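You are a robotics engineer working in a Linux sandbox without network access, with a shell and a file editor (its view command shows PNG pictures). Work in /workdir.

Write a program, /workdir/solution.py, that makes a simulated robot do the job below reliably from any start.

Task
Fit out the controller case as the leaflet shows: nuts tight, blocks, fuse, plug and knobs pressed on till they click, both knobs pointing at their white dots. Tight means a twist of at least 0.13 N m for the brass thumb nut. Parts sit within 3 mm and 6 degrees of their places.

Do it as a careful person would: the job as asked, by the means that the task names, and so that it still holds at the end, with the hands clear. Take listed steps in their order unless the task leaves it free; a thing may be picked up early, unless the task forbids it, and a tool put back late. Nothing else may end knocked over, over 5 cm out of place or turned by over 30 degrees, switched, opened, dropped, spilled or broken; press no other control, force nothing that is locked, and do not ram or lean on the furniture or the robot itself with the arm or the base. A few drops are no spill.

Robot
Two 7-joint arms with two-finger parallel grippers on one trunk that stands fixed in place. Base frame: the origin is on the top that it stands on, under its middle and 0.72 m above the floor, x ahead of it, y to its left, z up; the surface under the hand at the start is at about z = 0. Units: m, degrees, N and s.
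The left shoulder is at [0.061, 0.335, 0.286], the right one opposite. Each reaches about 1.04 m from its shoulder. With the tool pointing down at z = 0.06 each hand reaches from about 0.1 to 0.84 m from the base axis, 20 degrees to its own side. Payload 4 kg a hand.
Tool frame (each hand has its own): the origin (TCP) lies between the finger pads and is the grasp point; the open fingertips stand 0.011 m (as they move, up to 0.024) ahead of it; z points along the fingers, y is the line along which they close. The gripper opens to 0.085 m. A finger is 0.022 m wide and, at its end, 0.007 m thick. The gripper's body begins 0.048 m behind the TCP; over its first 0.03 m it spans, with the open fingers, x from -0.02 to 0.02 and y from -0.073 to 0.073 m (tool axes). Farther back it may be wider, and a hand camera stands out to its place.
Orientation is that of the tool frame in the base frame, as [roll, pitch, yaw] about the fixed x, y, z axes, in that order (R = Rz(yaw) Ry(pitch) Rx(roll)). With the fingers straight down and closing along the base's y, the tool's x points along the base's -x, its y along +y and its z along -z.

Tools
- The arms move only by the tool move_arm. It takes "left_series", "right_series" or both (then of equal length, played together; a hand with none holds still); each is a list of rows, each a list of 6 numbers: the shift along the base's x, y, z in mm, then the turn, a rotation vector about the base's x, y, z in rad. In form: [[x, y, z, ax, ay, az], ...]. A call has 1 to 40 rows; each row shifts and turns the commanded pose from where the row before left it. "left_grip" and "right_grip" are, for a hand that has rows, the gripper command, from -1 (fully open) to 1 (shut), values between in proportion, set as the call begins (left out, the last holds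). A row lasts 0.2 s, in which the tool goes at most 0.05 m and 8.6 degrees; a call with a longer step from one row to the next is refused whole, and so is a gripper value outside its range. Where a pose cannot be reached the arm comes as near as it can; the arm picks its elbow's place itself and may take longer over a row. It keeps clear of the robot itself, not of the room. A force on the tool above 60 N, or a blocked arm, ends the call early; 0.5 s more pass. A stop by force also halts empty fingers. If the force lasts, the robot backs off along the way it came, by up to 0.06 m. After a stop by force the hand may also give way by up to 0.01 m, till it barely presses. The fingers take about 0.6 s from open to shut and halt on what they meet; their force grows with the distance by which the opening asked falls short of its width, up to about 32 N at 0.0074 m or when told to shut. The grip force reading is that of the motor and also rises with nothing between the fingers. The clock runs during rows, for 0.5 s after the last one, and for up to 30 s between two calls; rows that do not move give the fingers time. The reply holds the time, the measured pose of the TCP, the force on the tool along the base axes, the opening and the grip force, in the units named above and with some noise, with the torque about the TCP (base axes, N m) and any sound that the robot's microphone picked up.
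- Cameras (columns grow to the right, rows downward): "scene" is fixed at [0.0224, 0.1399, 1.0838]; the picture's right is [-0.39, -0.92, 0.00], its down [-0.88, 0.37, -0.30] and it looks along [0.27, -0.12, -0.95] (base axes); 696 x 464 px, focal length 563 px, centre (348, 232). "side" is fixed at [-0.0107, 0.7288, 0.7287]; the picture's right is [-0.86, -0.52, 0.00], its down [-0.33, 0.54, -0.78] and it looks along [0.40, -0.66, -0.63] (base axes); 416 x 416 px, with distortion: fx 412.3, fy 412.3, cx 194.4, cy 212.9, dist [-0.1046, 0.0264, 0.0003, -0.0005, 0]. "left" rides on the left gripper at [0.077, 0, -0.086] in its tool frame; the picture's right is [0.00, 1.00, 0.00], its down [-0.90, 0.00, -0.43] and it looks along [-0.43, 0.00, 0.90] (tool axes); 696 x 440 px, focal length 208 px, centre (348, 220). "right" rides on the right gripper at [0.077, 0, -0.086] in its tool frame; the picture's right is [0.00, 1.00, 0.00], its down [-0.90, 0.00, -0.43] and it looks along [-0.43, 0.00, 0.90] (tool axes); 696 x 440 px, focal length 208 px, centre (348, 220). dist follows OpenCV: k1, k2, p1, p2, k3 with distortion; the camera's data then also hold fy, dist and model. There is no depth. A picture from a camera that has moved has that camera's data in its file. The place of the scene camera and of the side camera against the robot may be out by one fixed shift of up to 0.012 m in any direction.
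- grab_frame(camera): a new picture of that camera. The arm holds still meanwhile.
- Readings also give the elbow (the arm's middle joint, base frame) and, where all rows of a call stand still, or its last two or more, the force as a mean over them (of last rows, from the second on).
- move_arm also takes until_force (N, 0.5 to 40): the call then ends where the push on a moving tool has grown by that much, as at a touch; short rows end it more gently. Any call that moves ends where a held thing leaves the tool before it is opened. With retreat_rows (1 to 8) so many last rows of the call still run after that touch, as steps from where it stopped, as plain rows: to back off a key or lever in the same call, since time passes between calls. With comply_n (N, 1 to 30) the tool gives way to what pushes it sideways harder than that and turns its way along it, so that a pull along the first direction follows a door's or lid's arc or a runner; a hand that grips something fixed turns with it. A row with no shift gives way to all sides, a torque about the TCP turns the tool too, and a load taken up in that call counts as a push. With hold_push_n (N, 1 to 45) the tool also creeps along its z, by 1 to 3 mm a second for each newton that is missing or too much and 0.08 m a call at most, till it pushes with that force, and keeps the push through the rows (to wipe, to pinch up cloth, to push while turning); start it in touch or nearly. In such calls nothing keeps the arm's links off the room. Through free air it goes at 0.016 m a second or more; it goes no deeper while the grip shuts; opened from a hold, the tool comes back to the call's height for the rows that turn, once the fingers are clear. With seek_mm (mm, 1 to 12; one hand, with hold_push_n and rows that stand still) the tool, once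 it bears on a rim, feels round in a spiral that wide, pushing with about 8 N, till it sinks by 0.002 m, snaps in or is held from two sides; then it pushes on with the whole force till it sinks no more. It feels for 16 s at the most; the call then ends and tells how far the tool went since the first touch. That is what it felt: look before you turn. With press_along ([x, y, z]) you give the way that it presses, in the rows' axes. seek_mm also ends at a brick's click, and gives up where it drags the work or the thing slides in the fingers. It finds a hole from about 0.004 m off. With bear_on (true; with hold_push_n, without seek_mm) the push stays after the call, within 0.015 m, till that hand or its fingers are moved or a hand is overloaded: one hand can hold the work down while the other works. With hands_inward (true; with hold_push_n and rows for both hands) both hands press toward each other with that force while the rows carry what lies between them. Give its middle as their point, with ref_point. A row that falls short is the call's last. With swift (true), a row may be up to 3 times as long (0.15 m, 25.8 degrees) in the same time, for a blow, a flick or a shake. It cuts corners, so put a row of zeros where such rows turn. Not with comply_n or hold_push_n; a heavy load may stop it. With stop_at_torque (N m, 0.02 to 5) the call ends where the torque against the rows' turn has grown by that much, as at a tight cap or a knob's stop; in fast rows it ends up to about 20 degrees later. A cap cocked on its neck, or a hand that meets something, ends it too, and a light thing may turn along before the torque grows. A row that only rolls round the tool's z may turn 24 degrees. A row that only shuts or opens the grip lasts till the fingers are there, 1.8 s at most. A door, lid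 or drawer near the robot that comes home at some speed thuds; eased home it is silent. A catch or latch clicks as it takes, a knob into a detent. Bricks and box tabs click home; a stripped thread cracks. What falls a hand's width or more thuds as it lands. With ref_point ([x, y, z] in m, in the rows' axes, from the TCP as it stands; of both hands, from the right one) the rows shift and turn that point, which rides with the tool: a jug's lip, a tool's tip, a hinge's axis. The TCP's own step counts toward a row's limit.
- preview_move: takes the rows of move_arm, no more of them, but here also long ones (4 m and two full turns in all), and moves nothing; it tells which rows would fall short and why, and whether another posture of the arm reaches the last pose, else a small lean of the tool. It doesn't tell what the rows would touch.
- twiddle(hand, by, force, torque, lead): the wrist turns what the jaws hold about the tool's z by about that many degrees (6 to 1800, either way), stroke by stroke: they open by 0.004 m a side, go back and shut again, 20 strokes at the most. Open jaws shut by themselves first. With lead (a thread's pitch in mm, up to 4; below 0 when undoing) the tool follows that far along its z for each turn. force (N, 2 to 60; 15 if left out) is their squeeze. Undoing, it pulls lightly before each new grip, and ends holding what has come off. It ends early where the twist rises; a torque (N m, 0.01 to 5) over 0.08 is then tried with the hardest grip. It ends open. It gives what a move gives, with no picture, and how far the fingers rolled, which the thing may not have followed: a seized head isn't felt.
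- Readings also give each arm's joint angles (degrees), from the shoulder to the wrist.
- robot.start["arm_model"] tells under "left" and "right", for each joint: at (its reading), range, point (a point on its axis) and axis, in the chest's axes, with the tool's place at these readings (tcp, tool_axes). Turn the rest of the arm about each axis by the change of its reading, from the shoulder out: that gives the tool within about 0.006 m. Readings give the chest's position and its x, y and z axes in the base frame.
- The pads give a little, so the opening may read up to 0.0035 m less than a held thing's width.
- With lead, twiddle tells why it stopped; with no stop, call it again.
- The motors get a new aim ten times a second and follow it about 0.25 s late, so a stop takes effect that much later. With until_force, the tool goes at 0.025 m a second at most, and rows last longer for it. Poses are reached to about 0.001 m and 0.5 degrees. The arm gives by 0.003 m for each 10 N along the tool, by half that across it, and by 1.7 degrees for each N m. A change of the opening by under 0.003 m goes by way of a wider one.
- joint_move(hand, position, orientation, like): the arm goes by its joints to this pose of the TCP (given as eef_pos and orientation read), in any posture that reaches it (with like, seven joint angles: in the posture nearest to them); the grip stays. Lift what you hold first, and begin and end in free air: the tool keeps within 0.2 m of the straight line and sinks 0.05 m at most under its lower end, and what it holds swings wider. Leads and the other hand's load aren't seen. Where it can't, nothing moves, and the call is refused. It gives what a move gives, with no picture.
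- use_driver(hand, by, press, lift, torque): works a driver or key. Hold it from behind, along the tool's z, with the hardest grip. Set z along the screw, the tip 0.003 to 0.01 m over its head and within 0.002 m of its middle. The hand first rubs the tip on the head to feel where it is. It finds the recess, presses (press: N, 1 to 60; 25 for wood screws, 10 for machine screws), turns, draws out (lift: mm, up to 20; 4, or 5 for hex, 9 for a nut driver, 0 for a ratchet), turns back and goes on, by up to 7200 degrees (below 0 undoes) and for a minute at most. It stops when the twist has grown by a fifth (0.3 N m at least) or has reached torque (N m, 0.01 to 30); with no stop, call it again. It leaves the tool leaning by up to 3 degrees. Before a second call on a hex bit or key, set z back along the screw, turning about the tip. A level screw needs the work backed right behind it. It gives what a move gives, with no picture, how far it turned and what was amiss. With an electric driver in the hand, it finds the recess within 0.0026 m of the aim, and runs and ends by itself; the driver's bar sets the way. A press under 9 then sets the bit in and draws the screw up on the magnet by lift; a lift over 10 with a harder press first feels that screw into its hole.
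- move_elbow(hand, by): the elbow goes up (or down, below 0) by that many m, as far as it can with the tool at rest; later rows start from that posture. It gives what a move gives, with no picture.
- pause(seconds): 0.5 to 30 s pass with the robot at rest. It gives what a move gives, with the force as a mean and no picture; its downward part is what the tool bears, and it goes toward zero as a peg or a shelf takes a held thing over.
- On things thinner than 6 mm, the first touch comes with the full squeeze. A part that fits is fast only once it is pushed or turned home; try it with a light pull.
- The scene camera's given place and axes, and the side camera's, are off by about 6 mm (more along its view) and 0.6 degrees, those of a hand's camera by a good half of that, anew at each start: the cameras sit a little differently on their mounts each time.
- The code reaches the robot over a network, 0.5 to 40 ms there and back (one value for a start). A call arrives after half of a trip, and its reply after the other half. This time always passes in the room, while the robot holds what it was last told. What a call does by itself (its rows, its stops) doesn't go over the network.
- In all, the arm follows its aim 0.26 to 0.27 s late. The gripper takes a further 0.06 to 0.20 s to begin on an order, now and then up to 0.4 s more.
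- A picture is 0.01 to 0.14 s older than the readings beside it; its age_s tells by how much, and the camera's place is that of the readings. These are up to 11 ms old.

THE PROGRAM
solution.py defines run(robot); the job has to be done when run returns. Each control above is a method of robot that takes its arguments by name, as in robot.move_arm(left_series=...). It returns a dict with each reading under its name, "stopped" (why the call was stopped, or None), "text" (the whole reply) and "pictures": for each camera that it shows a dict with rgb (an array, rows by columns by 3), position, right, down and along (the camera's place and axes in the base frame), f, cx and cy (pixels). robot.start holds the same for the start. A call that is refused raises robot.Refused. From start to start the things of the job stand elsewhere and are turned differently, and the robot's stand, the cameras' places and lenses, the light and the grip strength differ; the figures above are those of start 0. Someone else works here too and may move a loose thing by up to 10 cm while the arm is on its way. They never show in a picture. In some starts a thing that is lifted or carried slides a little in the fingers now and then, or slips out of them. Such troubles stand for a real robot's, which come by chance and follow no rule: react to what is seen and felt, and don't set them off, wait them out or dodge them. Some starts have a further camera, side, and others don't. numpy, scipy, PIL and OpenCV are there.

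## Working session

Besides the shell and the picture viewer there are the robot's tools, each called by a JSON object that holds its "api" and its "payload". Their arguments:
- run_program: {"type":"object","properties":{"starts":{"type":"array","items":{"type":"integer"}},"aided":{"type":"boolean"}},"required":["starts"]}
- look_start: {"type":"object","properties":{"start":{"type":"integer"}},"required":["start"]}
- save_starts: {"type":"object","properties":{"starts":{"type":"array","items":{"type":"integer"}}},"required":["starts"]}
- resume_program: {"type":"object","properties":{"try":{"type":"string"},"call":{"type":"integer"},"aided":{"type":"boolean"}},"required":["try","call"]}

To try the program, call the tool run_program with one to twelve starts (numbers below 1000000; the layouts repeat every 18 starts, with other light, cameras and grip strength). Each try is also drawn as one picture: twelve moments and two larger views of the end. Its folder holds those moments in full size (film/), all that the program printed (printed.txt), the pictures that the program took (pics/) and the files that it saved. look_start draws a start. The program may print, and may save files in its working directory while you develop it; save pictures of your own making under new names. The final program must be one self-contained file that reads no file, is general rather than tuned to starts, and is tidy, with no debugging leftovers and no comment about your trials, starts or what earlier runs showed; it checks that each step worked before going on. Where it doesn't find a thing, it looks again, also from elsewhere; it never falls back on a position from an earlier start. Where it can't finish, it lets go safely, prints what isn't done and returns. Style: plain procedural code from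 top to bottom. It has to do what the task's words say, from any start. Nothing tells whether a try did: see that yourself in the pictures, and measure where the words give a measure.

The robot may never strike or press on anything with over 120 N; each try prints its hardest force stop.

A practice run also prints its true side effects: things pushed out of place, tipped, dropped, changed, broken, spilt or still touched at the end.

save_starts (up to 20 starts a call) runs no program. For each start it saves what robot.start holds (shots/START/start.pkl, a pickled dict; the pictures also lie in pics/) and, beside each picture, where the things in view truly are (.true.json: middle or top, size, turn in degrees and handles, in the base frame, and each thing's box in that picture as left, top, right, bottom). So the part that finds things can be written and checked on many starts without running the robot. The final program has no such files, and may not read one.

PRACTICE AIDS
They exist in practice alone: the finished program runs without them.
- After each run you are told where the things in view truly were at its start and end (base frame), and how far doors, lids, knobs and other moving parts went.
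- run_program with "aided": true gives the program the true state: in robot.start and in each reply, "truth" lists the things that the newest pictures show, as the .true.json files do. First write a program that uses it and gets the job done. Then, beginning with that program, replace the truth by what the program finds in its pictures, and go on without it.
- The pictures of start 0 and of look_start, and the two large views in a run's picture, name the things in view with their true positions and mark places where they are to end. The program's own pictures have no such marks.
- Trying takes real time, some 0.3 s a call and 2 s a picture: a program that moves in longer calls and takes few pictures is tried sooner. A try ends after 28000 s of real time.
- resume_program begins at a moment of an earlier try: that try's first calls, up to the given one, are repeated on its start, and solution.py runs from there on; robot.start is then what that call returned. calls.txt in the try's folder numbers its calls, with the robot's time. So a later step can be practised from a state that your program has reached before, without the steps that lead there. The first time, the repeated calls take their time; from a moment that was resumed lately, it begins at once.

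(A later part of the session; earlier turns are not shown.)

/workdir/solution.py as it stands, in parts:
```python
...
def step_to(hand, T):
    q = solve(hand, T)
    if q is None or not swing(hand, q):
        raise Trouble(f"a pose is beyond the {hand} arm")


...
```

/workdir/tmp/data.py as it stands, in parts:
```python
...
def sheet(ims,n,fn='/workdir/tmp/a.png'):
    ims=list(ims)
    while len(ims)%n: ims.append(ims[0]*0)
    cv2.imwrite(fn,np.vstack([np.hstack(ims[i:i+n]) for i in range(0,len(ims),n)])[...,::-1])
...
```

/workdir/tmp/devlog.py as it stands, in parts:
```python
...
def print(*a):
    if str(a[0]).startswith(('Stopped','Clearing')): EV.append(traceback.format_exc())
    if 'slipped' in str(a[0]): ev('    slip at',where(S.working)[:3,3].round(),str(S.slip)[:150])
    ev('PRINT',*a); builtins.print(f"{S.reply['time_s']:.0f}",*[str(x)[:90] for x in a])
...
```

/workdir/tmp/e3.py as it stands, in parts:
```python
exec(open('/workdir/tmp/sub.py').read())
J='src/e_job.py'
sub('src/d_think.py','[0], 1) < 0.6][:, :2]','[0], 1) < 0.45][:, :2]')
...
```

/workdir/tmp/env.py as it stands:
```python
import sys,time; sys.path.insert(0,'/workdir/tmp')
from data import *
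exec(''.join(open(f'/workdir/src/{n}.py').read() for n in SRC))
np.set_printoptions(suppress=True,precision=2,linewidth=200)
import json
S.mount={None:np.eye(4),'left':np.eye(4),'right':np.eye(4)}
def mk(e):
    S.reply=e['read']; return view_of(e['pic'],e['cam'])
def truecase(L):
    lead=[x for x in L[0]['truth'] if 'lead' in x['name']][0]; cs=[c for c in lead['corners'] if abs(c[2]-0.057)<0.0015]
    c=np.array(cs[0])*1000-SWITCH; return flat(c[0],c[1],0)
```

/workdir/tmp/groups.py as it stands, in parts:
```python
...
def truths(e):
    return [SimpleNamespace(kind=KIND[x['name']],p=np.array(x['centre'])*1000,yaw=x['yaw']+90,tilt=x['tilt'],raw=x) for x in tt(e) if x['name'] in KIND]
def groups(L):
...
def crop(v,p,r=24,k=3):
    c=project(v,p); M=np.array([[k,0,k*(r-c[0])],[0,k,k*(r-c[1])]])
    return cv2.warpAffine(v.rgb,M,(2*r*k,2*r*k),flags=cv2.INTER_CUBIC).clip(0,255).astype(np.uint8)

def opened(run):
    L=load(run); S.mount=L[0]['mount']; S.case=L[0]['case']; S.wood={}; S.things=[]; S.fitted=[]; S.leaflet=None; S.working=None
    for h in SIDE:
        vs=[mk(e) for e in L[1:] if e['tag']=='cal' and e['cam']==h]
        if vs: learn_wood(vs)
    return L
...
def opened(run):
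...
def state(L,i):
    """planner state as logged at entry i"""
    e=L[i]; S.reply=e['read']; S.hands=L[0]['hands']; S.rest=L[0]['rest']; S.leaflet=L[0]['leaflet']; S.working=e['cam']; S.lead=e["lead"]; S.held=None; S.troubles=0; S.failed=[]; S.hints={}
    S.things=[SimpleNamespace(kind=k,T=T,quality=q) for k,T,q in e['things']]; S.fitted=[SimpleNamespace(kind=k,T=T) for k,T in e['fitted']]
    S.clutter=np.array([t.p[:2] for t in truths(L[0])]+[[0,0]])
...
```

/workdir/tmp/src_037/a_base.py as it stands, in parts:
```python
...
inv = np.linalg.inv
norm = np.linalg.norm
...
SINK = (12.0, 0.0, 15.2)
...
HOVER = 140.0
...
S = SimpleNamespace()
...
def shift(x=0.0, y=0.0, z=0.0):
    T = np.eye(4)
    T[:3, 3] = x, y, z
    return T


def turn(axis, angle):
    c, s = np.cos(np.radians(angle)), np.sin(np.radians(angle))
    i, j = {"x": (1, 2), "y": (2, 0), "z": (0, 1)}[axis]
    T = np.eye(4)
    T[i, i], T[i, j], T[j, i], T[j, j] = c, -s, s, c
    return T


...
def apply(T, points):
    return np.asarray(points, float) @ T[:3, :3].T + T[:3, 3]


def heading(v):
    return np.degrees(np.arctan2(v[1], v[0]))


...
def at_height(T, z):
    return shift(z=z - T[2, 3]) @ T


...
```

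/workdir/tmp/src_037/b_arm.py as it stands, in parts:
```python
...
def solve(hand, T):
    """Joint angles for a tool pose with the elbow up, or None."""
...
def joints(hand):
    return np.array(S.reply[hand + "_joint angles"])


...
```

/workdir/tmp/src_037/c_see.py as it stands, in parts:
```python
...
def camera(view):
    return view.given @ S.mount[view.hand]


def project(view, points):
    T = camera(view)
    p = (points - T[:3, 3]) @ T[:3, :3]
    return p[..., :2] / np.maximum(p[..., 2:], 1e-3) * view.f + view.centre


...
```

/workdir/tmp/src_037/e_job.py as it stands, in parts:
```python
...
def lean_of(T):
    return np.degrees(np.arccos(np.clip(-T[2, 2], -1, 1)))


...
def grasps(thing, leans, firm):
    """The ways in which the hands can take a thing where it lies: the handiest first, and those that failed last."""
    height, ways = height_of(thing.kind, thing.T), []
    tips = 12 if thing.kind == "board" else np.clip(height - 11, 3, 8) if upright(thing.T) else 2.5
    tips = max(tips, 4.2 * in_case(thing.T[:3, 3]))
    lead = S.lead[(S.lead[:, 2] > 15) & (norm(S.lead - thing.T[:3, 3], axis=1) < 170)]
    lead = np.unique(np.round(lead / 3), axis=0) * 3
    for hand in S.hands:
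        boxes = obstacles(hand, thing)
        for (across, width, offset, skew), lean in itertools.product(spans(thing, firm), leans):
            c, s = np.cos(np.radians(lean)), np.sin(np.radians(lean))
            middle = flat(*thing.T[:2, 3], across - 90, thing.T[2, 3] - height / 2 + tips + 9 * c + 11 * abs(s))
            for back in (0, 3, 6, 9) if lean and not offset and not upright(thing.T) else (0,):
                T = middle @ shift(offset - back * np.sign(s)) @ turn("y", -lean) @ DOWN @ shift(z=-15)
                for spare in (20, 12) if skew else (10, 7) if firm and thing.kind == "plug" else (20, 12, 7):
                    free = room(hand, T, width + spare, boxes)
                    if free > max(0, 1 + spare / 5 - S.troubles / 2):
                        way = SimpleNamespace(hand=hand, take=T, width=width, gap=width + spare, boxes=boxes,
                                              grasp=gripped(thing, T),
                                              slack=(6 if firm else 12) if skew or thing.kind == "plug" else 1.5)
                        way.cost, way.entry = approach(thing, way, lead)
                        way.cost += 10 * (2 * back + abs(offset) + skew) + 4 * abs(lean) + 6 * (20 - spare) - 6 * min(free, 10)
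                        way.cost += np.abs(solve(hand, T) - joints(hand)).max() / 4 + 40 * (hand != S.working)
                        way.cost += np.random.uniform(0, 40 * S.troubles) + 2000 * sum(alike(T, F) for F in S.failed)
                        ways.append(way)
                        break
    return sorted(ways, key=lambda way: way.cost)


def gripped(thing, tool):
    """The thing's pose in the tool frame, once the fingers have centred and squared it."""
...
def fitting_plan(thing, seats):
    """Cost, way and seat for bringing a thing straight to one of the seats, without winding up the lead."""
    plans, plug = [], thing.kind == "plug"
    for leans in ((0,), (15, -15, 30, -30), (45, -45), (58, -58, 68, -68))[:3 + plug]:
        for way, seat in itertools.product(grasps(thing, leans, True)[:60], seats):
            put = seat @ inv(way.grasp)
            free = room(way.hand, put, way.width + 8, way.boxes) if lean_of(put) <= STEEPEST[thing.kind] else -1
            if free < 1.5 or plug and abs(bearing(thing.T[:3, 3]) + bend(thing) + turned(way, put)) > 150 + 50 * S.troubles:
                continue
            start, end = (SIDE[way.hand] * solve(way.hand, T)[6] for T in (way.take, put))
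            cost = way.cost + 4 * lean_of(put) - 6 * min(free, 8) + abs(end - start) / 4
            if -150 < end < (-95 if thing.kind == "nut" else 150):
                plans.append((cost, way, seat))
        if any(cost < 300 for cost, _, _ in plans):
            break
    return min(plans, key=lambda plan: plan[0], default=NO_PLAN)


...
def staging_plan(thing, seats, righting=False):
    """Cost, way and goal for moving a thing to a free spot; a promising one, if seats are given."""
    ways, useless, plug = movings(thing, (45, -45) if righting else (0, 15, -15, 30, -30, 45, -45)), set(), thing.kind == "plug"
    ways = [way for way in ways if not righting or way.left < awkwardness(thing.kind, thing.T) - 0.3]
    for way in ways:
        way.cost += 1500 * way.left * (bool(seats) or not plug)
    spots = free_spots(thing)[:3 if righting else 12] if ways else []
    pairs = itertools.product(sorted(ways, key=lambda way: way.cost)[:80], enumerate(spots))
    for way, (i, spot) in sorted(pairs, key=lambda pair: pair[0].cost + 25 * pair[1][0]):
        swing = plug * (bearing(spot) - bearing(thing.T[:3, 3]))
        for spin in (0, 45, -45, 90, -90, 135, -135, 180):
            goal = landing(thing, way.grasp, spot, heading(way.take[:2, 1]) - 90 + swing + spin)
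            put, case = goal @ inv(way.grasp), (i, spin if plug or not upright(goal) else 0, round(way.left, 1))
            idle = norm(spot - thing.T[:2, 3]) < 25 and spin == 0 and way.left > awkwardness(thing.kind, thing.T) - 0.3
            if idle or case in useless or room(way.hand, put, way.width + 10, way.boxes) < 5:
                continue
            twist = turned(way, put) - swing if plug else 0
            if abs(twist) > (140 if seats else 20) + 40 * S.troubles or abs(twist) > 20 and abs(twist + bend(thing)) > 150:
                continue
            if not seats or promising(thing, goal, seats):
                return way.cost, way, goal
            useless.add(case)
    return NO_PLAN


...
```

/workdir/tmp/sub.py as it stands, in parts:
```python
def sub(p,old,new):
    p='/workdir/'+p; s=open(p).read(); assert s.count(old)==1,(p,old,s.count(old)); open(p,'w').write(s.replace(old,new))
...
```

```bash
cd /workdir; export OMP_NUM_THREADS=1 OPENBLAS_NUM_THREADS=1; cat > tmp/x6.py <<'E'
exec(open('/workdir/tmp/groups.py').read())
L=opened('037_start55')
p=np.array([757,-292,7.]); ims=[]
print(apply(inv(S.case),p))
for i,e in enumerate(L):
    if i<112: continue
    k=[t for t in truths(e) if t.kind=='knob' and t.p[2]<40]
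    S.reply=e['read']; v=mk(e); c=apply(inv(S.case),camera(v)[:3,3]); px=project(v,p)
    if k: print(i,e['t'],[(t.p,t.tilt) for t in k],c.round(),px.round())
    if c[0]>120 and 30<px[0]<660 and 30<px[1]<330: ims.append((c[0],crop(v,p,55,2)))
ims.sort(key=lambda x:-x[0]); print([round(x[0]) for x in ims])
sheet([x[1] for x in ims[:12]],6)
E
python tmp/x6.py
```

```text
cal 037_start55 [ 696.48 -420.71] 44.89
[133.71  48.47   7.  ]
112 1142.9 [(array([ 757., -292.,    7.]), 90)] [103. 201. 214.] [406. 176.]
113 1146.6 [(array([ 757., -292.,    7.]), 90)] [129.  83. 215.] [385. 125.]
114 1150.9 [(array([ 757., -292.,    7.]), 90)] [241. 210. 215.] [526. 186.]
115 1159.6 [(array([ 757., -292.,    7.]), 90)] [-385. -233.  215.] [266. 418.]
116 1164.6 [(array([ 757., -292.,    7.]), 90)] [-391.  -95.  215.] [491. 396.]
117 1169.6 [(array([ 757., -292.,    7.]), 90)] [-214. -130.  281.] [146. 379.]
118 1174.8 [(array([ 757., -292.,    7.]), 90)] [-12. 334. 215.] [  719. -1125.]
119 1179.3 [(array([ 757., -292.,    7.]), 90)] [  0. 454. 215.] [850.  90.]
120 1183.4 [(array([ 757., -292.,    7.]), 90)] [ 70. 216. 214.] [ 790. -446.]
121 1188.9 [(array([ 757., -292.,    7.]), 90)] [-145.   44.  215.] [ -61. -328.]
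122 1191.7 [(array([ 757., -292.,    7.]), 90)] [-209.  -68.  215.] [-230. -203.]
123 1196.8 [(array([ 757., -292.,    7.]), 90)] [-282.   46.  215.] [ -5. 226.]
124 1202.5 [(array([ 757., -292.,    7.]), 90)] [-152.   42.  216.] [ 93. 202.]
125 1205.1 [(array([ 757., -292.,    7.]), 90)] [-33.  51. 215.] [184. 165.]
126 1208.8 [(array([ 757., -292.,    7.]), 90)] [-154. -102.  215.] [386. 260.]
127 1216.2 [(array([ 757., -292.,    7.]), 90)] [-140. -120.  340.] [313. 284.]
128 1219.6 [(array([ 757., -292.,    7.]), 90)] [-329. -157.  341.] [378. 342.]
129 1223.4 [(array([ 757., -292.,    7.]), 90)] [-279.  -84.  340.] [355. 323.]
130 1226.8 [(array([ 757., -292.,    7.]), 90)] [-84. 138. 340.] [269. 232.]
131 1229.4 [(array([ 757., -292.,    7.]), 90)] [ -5. 234. 340.] [215. 177.]
132 1232.8 [(array([ 757., -292.,    7.]), 90)] [ 29.  45. 339.] [369. 104.]
133 1236.7 [(array([ 757., -292.,    7.]), 90)] [-36. 301. 340.] [174. 185.]
134 1242.4 [(array([ 757., -292.,    7.]), 90)] [-50. 315. 215.] [199. 313.]
135 1246.0 [(array([ 757., -292.,    7.]), 90)] [-144.  404.  214.] [205. 272.]
136 1249.2 [(array([ 757., -292.,    7.]), 90)] [-81. 529. 214.] [-187.  124.]
137 1260.0 [(array([ 757., -292.,    7.]), 90)] [-184.  177.  281.] [118. 296.]
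138 1263.8 [(array([ 757., -292.,    7.]), 90)] [-148.  -25.  215.] [243. 313.]
139 1266.1 [(array([ 757., -292.,    7.]), 90)] [-64.  11. 214.] [256. 266.]
140 1272.2 [(array([ 757., -292.,    7.]), 90)] [-156.    1.  215.] [223. 307.]
141 1275.4 [(array([ 757., -292.,    7.]), 90)] [-60. -71. 215.] [222. 266.]
142 1277.8 [(array([ 757., -292.,    7.]), 90)] [-139. -117.  214.] [187. 304.]
143 1284.6 [(array([ 757., -292.,    7.]), 90)] [ 93.   5. 215.] [296. 155.]
144 1287.5 [(array([ 757., -292.,    7.]), 90)] [157. 119. 215.] [428.  75.]
145 1292.4 [(array([ 757., -292.,    7.]), 90)] [ 68.  92. 215.] [260.  86.]
146 1300.1 [(array([ 757., -292.,    7.]), 90)] [-12.  50. 215.] [204. 159.]
147 1303.0 [(array([ 757., -292.,    7.]), 90)] [112.  92. 215.] [336.  52.]
148 1305.3 [(array([ 757., -292.,    7.]), 90)] [ 71.  10. 215.] [274. 143.]
149 1313.6 [(array([ 757., -292.,    7.]), 90)] [ 60. -50. 215.] [307. 230.]
150 1316.4 [(array([ 757., -292.,    7.]), 90)] [-57. -27. 214.] [287. 206.]
151 1320.0 [(array([ 757., -292.,    7.]), 90)] [194. -15. 281.] [379. 255.]
152 1326.6 [(array([ 757., -292.,    7.]), 90)] [ -28. -171.  340.] [289. 346.]
153 1329.4 [(array([ 757., -292.,    7.]), 90)] [-286. -127.  340.] [272. 320.]
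154 1331.9 [(array([ 757., -292.,    7.]), 90)] [-224.  -60.  340.] [264. 290.]
155 1334.9 [(array([ 757., -292.,    7.]), 90)] [-79. 139. 340.] [183.  93.]
156 1337.5 [(array([ 757., -292.,    7.]), 90)] [ -1. 217. 340.] [202.  -1.]
157 1342.2 [(array([ 757., -292.,    7.]), 90)] [  33. -181.  341.] [256. 314.]
158 1347.3 [(array([ 757., -292.,    7.]), 90)] [-61. 283. 340.] [121. -63.]
159 1354.0 [(array([ 757., -292.,    7.]), 90)] [-325. -242.  215.] [136. 372.]
160 1360.2 [(array([ 757., -292.,    7.]), 90)] [-295. -111.  214.] [-54684220. -84934731.]
161 1363.0 [(array([ 757., -292.,    7.]), 90)] [-282.  -76.  214.] [-46914196. -84318009.]
162 1367.3 [(array([ 757., -292.,    7.]), 90)] [-327. -201.  215.] [-96. 234.]
163 1375.0 [(array([ 757., -292.,    7.]), 90)] [-406.  -22.  280.] [301. 542.]
164 1378.8 [(array([ 757., -292.,    7.]), 90)] [-399.    7.  215.] [437. 405.]
165 1383.8 [(array([ 757., -292.,    7.]), 90)] [-385. -129.  215.] [222. 402.]
166 1387.1 [(array([ 757., -292.,    7.]), 90)] [-221.  -16.  281.] [111. 309.]
167 1391.4 [(array([ 757., -292.,    7.]), 90)] [-231.    0.  216.] [199. 333.]
168 1394.5 [(array([ 757., -292.,    7.]), 90)] [-169. -101.  215.] [278. 345.]
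169 1398.2 [(array([ 757., -292.,    7.]), 90)] [-360.  -65.  214.] [340. 303.]
170 1404.3 [(array([ 757., -292.,    7.]), 90)] [-148. -109.  215.] [291. 341.]
171 1407.3 [(array([ 757., -292.,    7.]), 90)] [-18. -96. 215.] [262. 274.]
172 1412.0 [(array([ 757., -292.,    7.]), 90)] [ -16. -109.  215.] [267. 281.]
173 1414.4 [(array([ 757., -292.,    7.]), 90)] [-131. -139.  214.] [201. 313.]
174 1417.0 [(array([ 757., -292.,    7.]), 90)] [-263.  -76.  214.] [249. 274.]
175 1422.0 [(array([ 757., -292.,    7.]), 90)] [-184.  -59.  215.] [251. 335.]
176 1425.1 [(array([ 757., -292.,    7.]), 90)] [-229.   51.  215.] [167. 316.]
177 1429.5 [(array([ 757., -292.,    7.]), 90)] [-313. -123.  215.] [511. 372.]
178 1436.7 [(array([ 757., -292.,    7.]), 90)] [-52. 299. 215.] [210. 312.]
179 1440.3 [(array([ 757., -292.,    7.]), 90)] [-163.  367.  214.] [229. 274.]
180 1443.2 [(array([ 757., -292.,    7.]), 90)] [-76. 463. 214.] [-97. 138.]
181 1450.1 [(array([ 757., -292.,    7.]), 90)] [-313.   59.  340.] [162. 373.]
182 1453.2 [(array([ 757., -292.,    7.]), 90)] [-331.  112.  340.] [270. 322.]
183 1456.0 [(array([ 757., -292.,    7.]), 90)] [-221.  179.  341.] [154. 217.]
184 1459.0 [(array([ 757., -292.,    7.]), 90)] [ -1. 220. 340.] [200.  -5.]
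185 1463.5 [(array([ 757., -292.,    7.]), 90)] [  64. -148.  341.] [277. 301.]
186 1468.5 [(array([ 757., -292.,    7.]), 90)] [-22. 310. 340.] [ 249. -274.]
187 1475.6 [(array([ 757., -292.,    7.]), 90)] [-394. -101.  215.] [206. 397.]
188 1482.2 [(array([ 757., -292.,    7.]), 90)] [-373.   35.  215.] [571. 358.]
189 1488.3 [(array([ 757., -292.,    7.]), 90)] [-206.  -33.  280.] [127. 316.]
190 1494.6 [(array([ 757., -292.,    7.]), 90)] [-392. -167.  215.] [236. 409.]
191 1498.0 [(array([ 757., -292.,    7.]), 90)] [-396.  -60.  281.] [154. 492.]
192 1500.9 [(array([ 757., -292.,    7.]), 90)] [-207.  -89.  281.] [139. 355.]
193 1506.6 [(array([ 757., -292.,    7.]), 90)] [-73.  59. 215.] [145. 167.]
194 1509.5 [(array([ 757., -292.,    7.]), 90)] [ 53.  92. 215.] [261.  27.]
195 1512.0 [(array([ 757., -292.,    7.]), 90)] [  7.  14. 214.] [202. 119.]
196 1520.5 [(array([ 757., -292.,    7.]), 90)] [ -39. -105.  215.] [163. 221.]
197 1523.5 [(array([ 757., -292.,    7.]), 90)] [ 73. -60. 214.] [224. 157.]
198 1531.1 [(array([ 757., -292.,    7.]), 90)] [-330. -265.  214.] [140. 381.]
199 1537.2 [(array([ 757., -292.,    7.]), 90)] [-276. -143.  214.] [-60112982. -80939145.]
200 1545.9 [(array([ 757., -292.,    7.]), 90)] [-394.  -81.  281.] [163. 500.]
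201 1551.2 [(array([ 757., -292.,    7.]), 90)] [-328. -197.  215.] [114. 358.]
202 1555.7 [(array([ 757., -292.,    7.]), 90)] [-405.  -18.  280.] [126. 479.]
203 1564.3 [(array([ 757., -292.,    7.]), 90)] [-282.  -71.  214.] [-45662676. -84547577.]
204 1568.7 [(array([ 757., -292.,    7.]), 90)] [ -91. -192.  341.] [144. 204.]
205 1572.0 [(array([ 757., -292.,    7.]), 90)] [-163. -163.  340.] [75. 66.]
206 1574.5 [(array([ 757., -292.,    7.]), 90)] [-235.  -68.  339.] [-341. -517.]
207 1578.3 [(array([ 757., -292.,    7.]), 90)] [-58. 158. 339.] [489. -37.]
208 1581.0 [(array([ 757., -292.,    7.]), 90)] [ 11. 281. 340.] [505. 173.]
209 1585.2 [(array([ 757., -292.,    7.]), 90)] [  3. -86. 340.] [243. 138.]
210 1589.8 [(array([ 757., -292.,    7.]), 90)] [-21. 317. 340.] [533. 176.]
211 1596.0 [(array([ 757., -292.,    7.]), 90)] [-139.  -25.  215.] [ -14. -580.]
212 1599.0 [(array([ 757., -292.,    7.]), 90)] [-231. -104.  215.] [-260. -162.]
213 1603.2 [(array([ 757., -292.,    7.]), 90)] [ -64. -139.  214.] [142. 240.]
214 1608.9 [(array([ 757., -292.,    7.]), 90)] [-48. -78. 215.] [151. 197.]
215 1611.4 [(array([ 757., -292.,    7.]), 90)] [-177.  -80.  215.] [ 11. 168.]
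216 1616.2 [(array([ 757., -292.,    7.]), 90)] [-113.  -11.  214.] [  66. -461.]
217 1624.0 [(array([ 757., -292.,    7.]), 90)] [-68.  18. 215.] [ 187. -294.]
218 1627.1 [(array([ 757., -292.,    7.]), 90)] [ 16.  52. 215.] [308. -74.]
219 1631.5 [(array([ 757., -292.,    7.]), 90)] [-154.   29.  216.] [-8. 37.]
220 1640.1 [(array([ 757., -292.,    7.]), 90)] [-181.   18.  216.] [-38.  48.]
221 1643.4 [(array([ 757., -292.,    7.]), 90)] [-61.  10. 216.] [123. 102.]
222 1647.6 [(array([ 757., -292.,    7.]), 90)] [-90.  98. 215.] [ 104. -311.]
223 1655.7 [(array([ 757., -292.,    7.]), 90)] [-133.   -6.  215.] [ -36. -164.]
224 1658.3 [(array([ 757., -292.,    7.]), 90)] [-225.  -97.  215.] [-262. -171.]
225 1662.9 [(array([ 757., -292.,    7.]), 90)] [ -97. -134.  215.] [   2. -793.]
226 1668.8 [(array([ 757., -292.,    7.]), 90)] [ 18. -79. 215.] [ 194. -150.]
227 1671.8 [(array([ 757., -292.,    7.]), 90)] [ -75. -153.  215.] [ -72. -166.]
228 1676.3 [(array([ 757., -292.,    7.]), 90)] [-110.  134.  280.] [591. -12.]
229 1683.4 [(array([ 757., -292.,    7.]), 90)] [-45. 378. 215.] [523. 327.]
230 1686.3 [(array([ 757., -292.,    7.]), 90)] [ 72. 355. 215.] [441. 330.]
231 1692.4 [(array([ 757., -292.,    7.]), 90)] [ 57. 209. 215.] [556. -73.]
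232 1696.7 [(array([ 757., -292.,    7.]), 90)] [143. 122. 215.] [432. 108.]
233 1699.5 [(array([ 757., -292.,    7.]), 90)] [109.  -2. 215.] [287. 105.]
234 1705.9 [(array([ 757., -292.,    7.]), 90)] [ 60.  80. 215.] [433. 133.]
235 1719.1 [(array([ 757., -292.,    7.]), 90)] [-50. -82. 340.] [ 271. -114.]
236 1721.9 [(array([ 757., -292.,    7.]), 90)] [-251. -116.  340.] [ 251. -672.]
237 1724.5 [(array([ 757., -292.,    7.]), 90)] [-279.  -79.  340.] [ 322. -761.]
238 1728.0 [(array([ 757., -292.,    7.]), 90)] [-83. 141. 340.] [522.  44.]
239 1730.8 [(array([ 757., -292.,    7.]), 90)] [  2. 260. 341.] [502. 161.]
240 1734.6 [(array([ 757., -292.,    7.]), 90)] [ 58. -55. 340.] [272. 167.]
241 1738.4 [(array([ 757., -292.,    7.]), 90)] [-20. 319. 340.] [533. 176.]
242 1744.0 [(array([ 757., -292.,    7.]), 90)] [ 33. 236. 215.] [546. 185.]
243 1747.0 [(array([ 757., -292.,    7.]), 90)] [152. 242. 215.] [449. 256.]
244 1749.2 [(array([ 757., -292.,    7.]), 90)] [121. 156. 215.] [429. 191.]
245 1754.4 [(array([ 757., -292.,    7.]), 90)] [-111.   53.  215.] [ 521. -533.]
246 1756.9 [(array([ 757., -292.,    7.]), 90)] [-158.  -25.  214.] [  375. -1175.]
247 1760.5 [(array([ 757., -292.,    7.]), 90)] [-230.   73.  215.] [1032. -547.]
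248 1767.4 [(array([ 757., -292.,    7.]), 90)] [205. 262. 280.] [339. 270.]
249 1771.2 [(array([ 757., -292.,    7.]), 90)] [-129.   -3.  214.] [719. -81.]
250 1773.7 [(array([ 757., -292.,    7.]), 90)] [-239.  -49.  215.] [1024. -305.]
251 1777.5 [(array([ 757., -292.,    7.]), 90)] [-127.  -93.  215.] [ 638. -947.]
252 1784.1 [(array([ 757., -292.,    7.]), 90)] [-163.  -67.  215.] [  208. -1355.]
253 1787.3 [(array([ 757., -292.,    7.]), 90)] [-146.   52.  215.] [ 757. -322.]
254 1790.0 [(array([ 757., -292.,    7.]), 90)] [-281.   57.  215.] [1352. -940.]
255 1797.0 [(array([ 757., -292.,    7.]), 90)] [ 74. 107. 215.] [440. 118.]
256 1799.8 [(array([ 757., -292.,    7.]), 90)] [165. 117. 215.] [373. 194.]
257 1802.8 [(array([ 757., -292.,    7.]), 90)] [132.   1. 215.] [297. 101.]
258 1811.0 [(array([ 757., -292.,    7.]), 90)] [193. 171. 215.] [385. 241.]
259 1814.2 [(array([ 757., -292.,    7.]), 90)] [114. 281. 214.] [405. 298.]
260 1817.1 [(array([ 757., -292.,    7.]), 90)] [-20. 276. 214.] [509. 275.]
261 1822.3 [(array([ 757., -292.,    7.]), 90)] [-116.    0.  215.] [ 404. -638.]
262 1825.3 [(array([ 757., -292.,    7.]), 90)] [-54. -68. 215.] [ 210. -392.]
263 1828.0 [(array([ 757., -292.,    7.]), 90)] [-122. -128.  215.] [   -5. -1016.]
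264 1837.4 [(array([ 757., -292.,    7.]), 90)] [ -88. -187.  341.] [162.  96.]
265 1840.3 [(array([ 757., -292.,    7.]), 90)] [-201. -129.  340.] [  52. -238.]
266 1843.2 [(array([ 757., -292.,    7.]), 90)] [-245.  -72.  340.] [  62. -381.]
267 1846.2 [(array([ 757., -292.,    7.]), 90)] [-59. 157. 340.] [489. -39.]
268 1849.3 [(array([ 757., -292.,    7.]), 90)] [ 77. 133. 340.] [419.  92.]
269 1852.3 [(array([ 757., -292.,    7.]), 90)] [126. -42. 341.] [292. 208.]
270 1856.6 [(array([ 757., -292.,    7.]), 90)] [ -1. 352. 339.] [532. 198.]
[241, 205, 194, 193, 165, 157, 152, 143, 132, 129, 126, 121]
```

View /workdir/tmp/a.png

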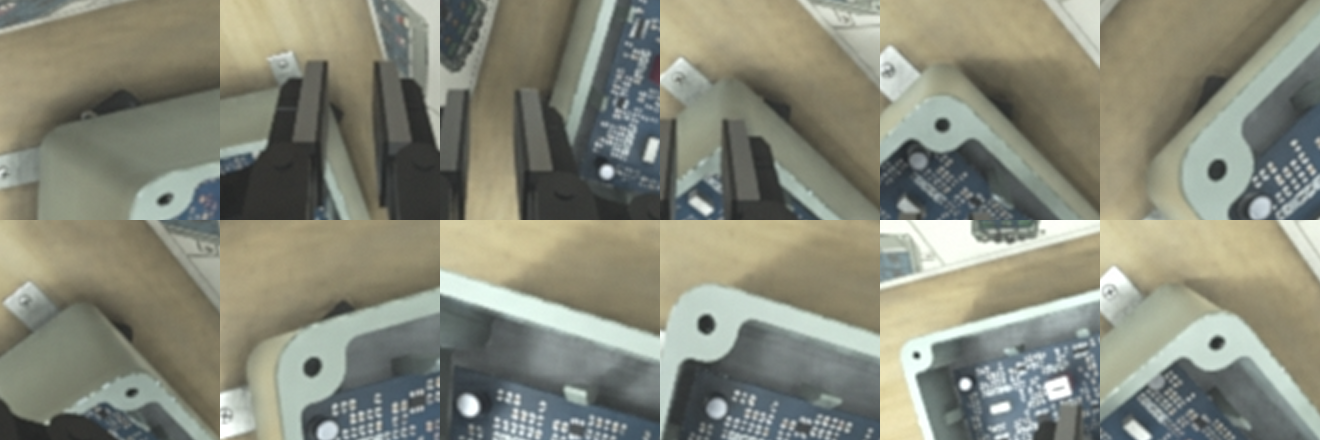

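View /workdir/runs/037_start55/film.png

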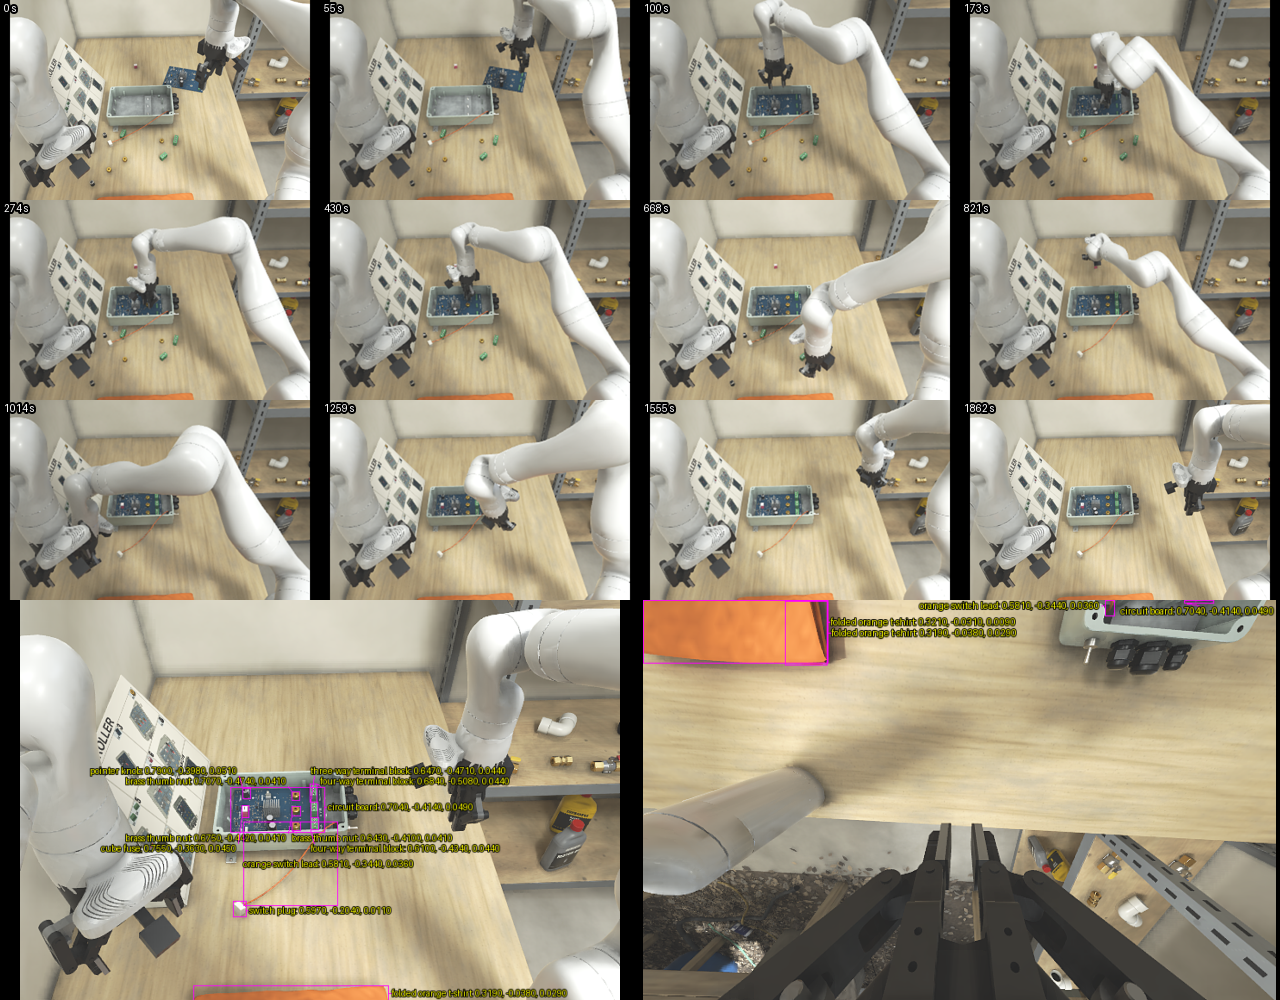

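```bash
cd /workdir; export OMP_NUM_THREADS=1 OPENBLAS_NUM_THREADS=1; cat > tmp/x6.py <<'E'
exec(open('/workdir/tmp/groups.py').read())
L=opened('037_start55')
state(L,97); S.troubles=0
th=[t for t in S.things if t.kind=='knob' and norm(t.T[:2,3]-(580,-60))<20][0]
seat=S.fitted[0].T@inv(shift(*SINK))@shift(22,-50,17)
c,w,_=fitting_plan(th,[seat]); print(c,lean_of(w.take),heading(w.take[:2,1]))
for spin in (0,-6):
    g=gripped(SimpleNamespace(kind='knob',T=th.T@turn('z',spin)),w.take)
    put=seat@inv(g); print(spin,solve('right',w.take),solve('right',put),solve('right',at_height(put,HOVER)))
print(joints('right'))
for i in range(108,113): print(i,L[i]['read']['right_joint angles'])
E
python tmp/x6.py; grep -c REFUSED runs/03[3-7]_*/ev.txt | grep -v ":0"; grep -h "slip at" runs/03[3-7]_*/ev.txt | cut -c1-120
```

```text
39.365232784525226 14.999999999999996 180.0
0 [ 19.69  50.85   0.    83.23 -21.05  42.72 -94.54] [-15.2   73.04   0.    23.25 -14.69  86.97 -76.9 ] [-15.2   72.75   0.    12.11 -14.82  98.03 -79.81]
-6 [ 19.69  50.85   0.    83.23 -21.05  42.72 -94.54] [-15.02  76.54   0.    15.21 -14.29  92.82 -72.41] None
[ 19.8  46.8   0.7  81.9 -20.2  48.1 -96. ]
108 [5.3, 48.7, -1.4, 64.9, 1.3, 66.6, 143.3]
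109 [9.3, 60.0, -0.6, 40.6, 0.5, 79.6, 110.4]
110 [-0.4, 57.6, -0.6, 45.9, 0.3, 76.5, 59.9]
111 [17.7, 43.3, -1.4, 119.9, 151.4, 29.8, 12.7]
112 [11.9, 44.9, -0.9, 70.0, 22.6, 60.9, 97.1]
runs/037_start55/ev.txt:6
859     slip at [482.0, 190.0, 142.0] ('joint_move', 'swing', '<genexpr>', 'travel')
422     slip at [381.0, -152.0, 146.0] ('joint_move', 'swing', '<genexpr>', 'travel')
1100     slip at [431.0, -56.0, 140.0] ('move_arm', 'slide', 'rise', 'pick')
1146     slip at [430.0, -293.0, 140.0] ('joint_move', 'swing', '<genexpr>', 'travel')
1226     slip at [187.0, 223.0, 33.0] ('move_arm', 'slide', '<genexpr>', 'pick')
1411     slip at [209.0, 189.0, 284.0] ('joint_move', 'swing', '<genexpr>', 'travel')
324     slip at [283.0, 323.0, 139.0] ('move_arm', 'slide', 'rise', 'pick')
980     slip at [872.0, -520.0, 54.0] ('move_arm', 'slide', '<genexpr>', 'pick')
1016     slip at [750.0, -368.0, 95.0] ('joint_move', 'swing', 'step_to', 'bring')
757     slip at [324.0, 10.0, 140.0] ('joint_move', 'swing', '<genexpr>', 'travel')
1019     slip at [652.0, -211.0, 50.0] ('joint_move', 'swing', 'step_to', 'bring')
1135     slip at [672.0, -220.0, 330.0] ('joint_move', 'swing', '<genexpr>', 'travel')
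```

```bash
cd /workdir; export OMP_NUM_THREADS=1 OPENBLAS_NUM_THREADS=1; cat > tmp/e4.py <<'E'
exec(open('/workdir/tmp/sub.py').read())
sub('src/e_job.py','''            if -150 < end < (-95 if thing.kind == "nut" else 150):
''','''            cost += 600 * any(solve(way.hand, at_height(seat @ turn("z", error) @ inv(way.grasp), HOVER)) is None
                              for error in (-15, 15))
            if thing.kind != "nut" or -150 < end < -95:
''')
sub('src/e_job.py','''                        way.cost += np.abs(solve(hand, T) - joints(hand)).max() / 4 + 40 * (hand != S.working)
''','''                        q = solve(hand, T)
                        way.cost += np.abs(q - joints(hand)).max() / 4 + 40 * (hand != S.working) + 4 * max(0, abs(q[4]) - 90)
''')
sub('src/e_job.py','''            if abs(twist) > (140 if seats''','''            if abs(solve(way.hand, put)[4]) > 110 + 20 * S.troubles:
                continue
            if abs(twist) > (140 if seats''')
E
python tmp/e4.py; for r in runs/03[67]_*; do echo -n "$r: "; awk '/== fit/{printf "| "} / twist /{printf "%s ", $3; g=$4} END{print " grip",g}' $r/ev.txt | sed 's/\(| \)\+/| /g'; done; awk 'length>120' solution.py | wc -l; cat src/*.py | awk 'length>120' | wc -l
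```

```text
runs/036_start36: | 0.2 | 0.25 | 0.26 |  grip 32.3
runs/036_start37: | 0.22 | 0.21 | 0.2 |  grip 28.0
runs/036_start39: | 0.2 | 0.2 | 0.19 |  grip 33.8
runs/036_start43: | 0.26 | 0.26 | 0.2 |  grip 29.6
runs/036_start46: | 0.19 | 0.22 | 0.21 |  grip 24.7
runs/036_start49: | 0.22 | 0.19 | 0.22 |  grip 25.8
runs/036_start51: | 0.16 0.19 | 0.19 | 0.21 |  grip 25.0
runs/036_start53: |  grip 
runs/037_start54: | 0.28 | 0.26 | 0.2 |  grip 42.8
runs/037_start55: | 0.25 | 0.2 | 0.21 |  grip 30.0
runs/037_start61: | 0.17 0.18 | 0.16 0.16 0.18 | 0.16 0.17 0.17 |  grip 25.9
runs/037_start62: | 0.18 | 0.23 | 0.2 |  grip 30.8
runs/037_start64: | 0.21 | 0.23 | 0.26 |  grip 35.9
runs/037_start67: | 0.24 | 0.26 | 0.27 |  grip 37.0
runs/037_start68: | 0.29 | 0.3 | 0.23 |  grip 36.7
runs/037_start71: | 0.21 | 0.23 | 0.2 |  grip 31.4
30
12
```

```bash
cd /workdir; grep -nE '.{121,}' src/*.py | cut -c1-175; cat tmp/build.sh; python -m pyflakes --version; python -m pycodestyle --version
```

```text
src/b_arm.py:218:    detours = [[], [middle + 3 * up], [middle + 8 * up], [middle + 20 * up], [start + 15 * up, goal + 15 * up], ahead[1:2],
src/c_see.py:115:        seen = [(view, hole, hole_in(view, flat(*x[:3]) @ shift(*hole), reach)) for view in views for hole in CASE_HOLES]
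src/d_shape.py:153:    return SimpleNamespace(**vars(view) | dict(rgb=view.rgb[cut], free=view.free[cut], centre=view.centre - low, key=None,
src/e_job.py:58:    """The cost and start of the last leg to a grasp: straight down or, to get past the lead, along or across the fingers."""
src/e_job.py:69:                               and distance(carried(leg, body), way.boxes) > 2 for leg in (shift(*entry / 2), shift(*entry))):
src/e_job.py:99:                        way.cost += 10 * (2 * back + abs(offset) + skew) + 4 * abs(lean) + 6 * (20 - spare) - 6 * min(free, 10)
src/e_job.py:101:                        way.cost += np.abs(q - joints(hand)).max() / 4 + 40 * (hand != S.working) + 4 * max(0, abs(q[4]) - 90)
src/e_job.py:146:            if free < 1.5 or plug and abs(bearing(thing.T[:3, 3]) + bend(thing) + turned(way, put)) > 150 + 50 * S.troubles:
src/e_job.py:180:        return norm(p - thing.T[:3, 3]) + sum(weight * max(0, 50 - norm(lead - q, axis=1).min()) for q, weight in others)
src/e_job.py:224:    """Whether a thing lying at this pose could be brought to one of the seats or, if it isn't upright, nearer to that."""
src/e_job.py:234:    ways, useless, plug = movings(thing, (45, -45) if righting else (0, 15, -15, 30, -30, 45, -45)), set(), thing.kind == "plug"
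src/e_job.py:251:            if abs(twist) > (140 if seats else 20) + 40 * S.troubles or abs(twist) > 20 and abs(twist + bend(thing)) > 150:
cd /workdir; cat src/a_base.py src/b_arm.py src/c_look.py src/c_see.py src/d_shape.py src/d_think.py src/d_where.py src/e_job.py src/f_main.py > solution.py
[ "$1" = dev ] && cat tmp/devlog.py >> solution.py
python -c "exec(open('/workdir/solution.py').read())"
python3.13: No module named pyflakes
python3.13: No module named pycodestyle
```

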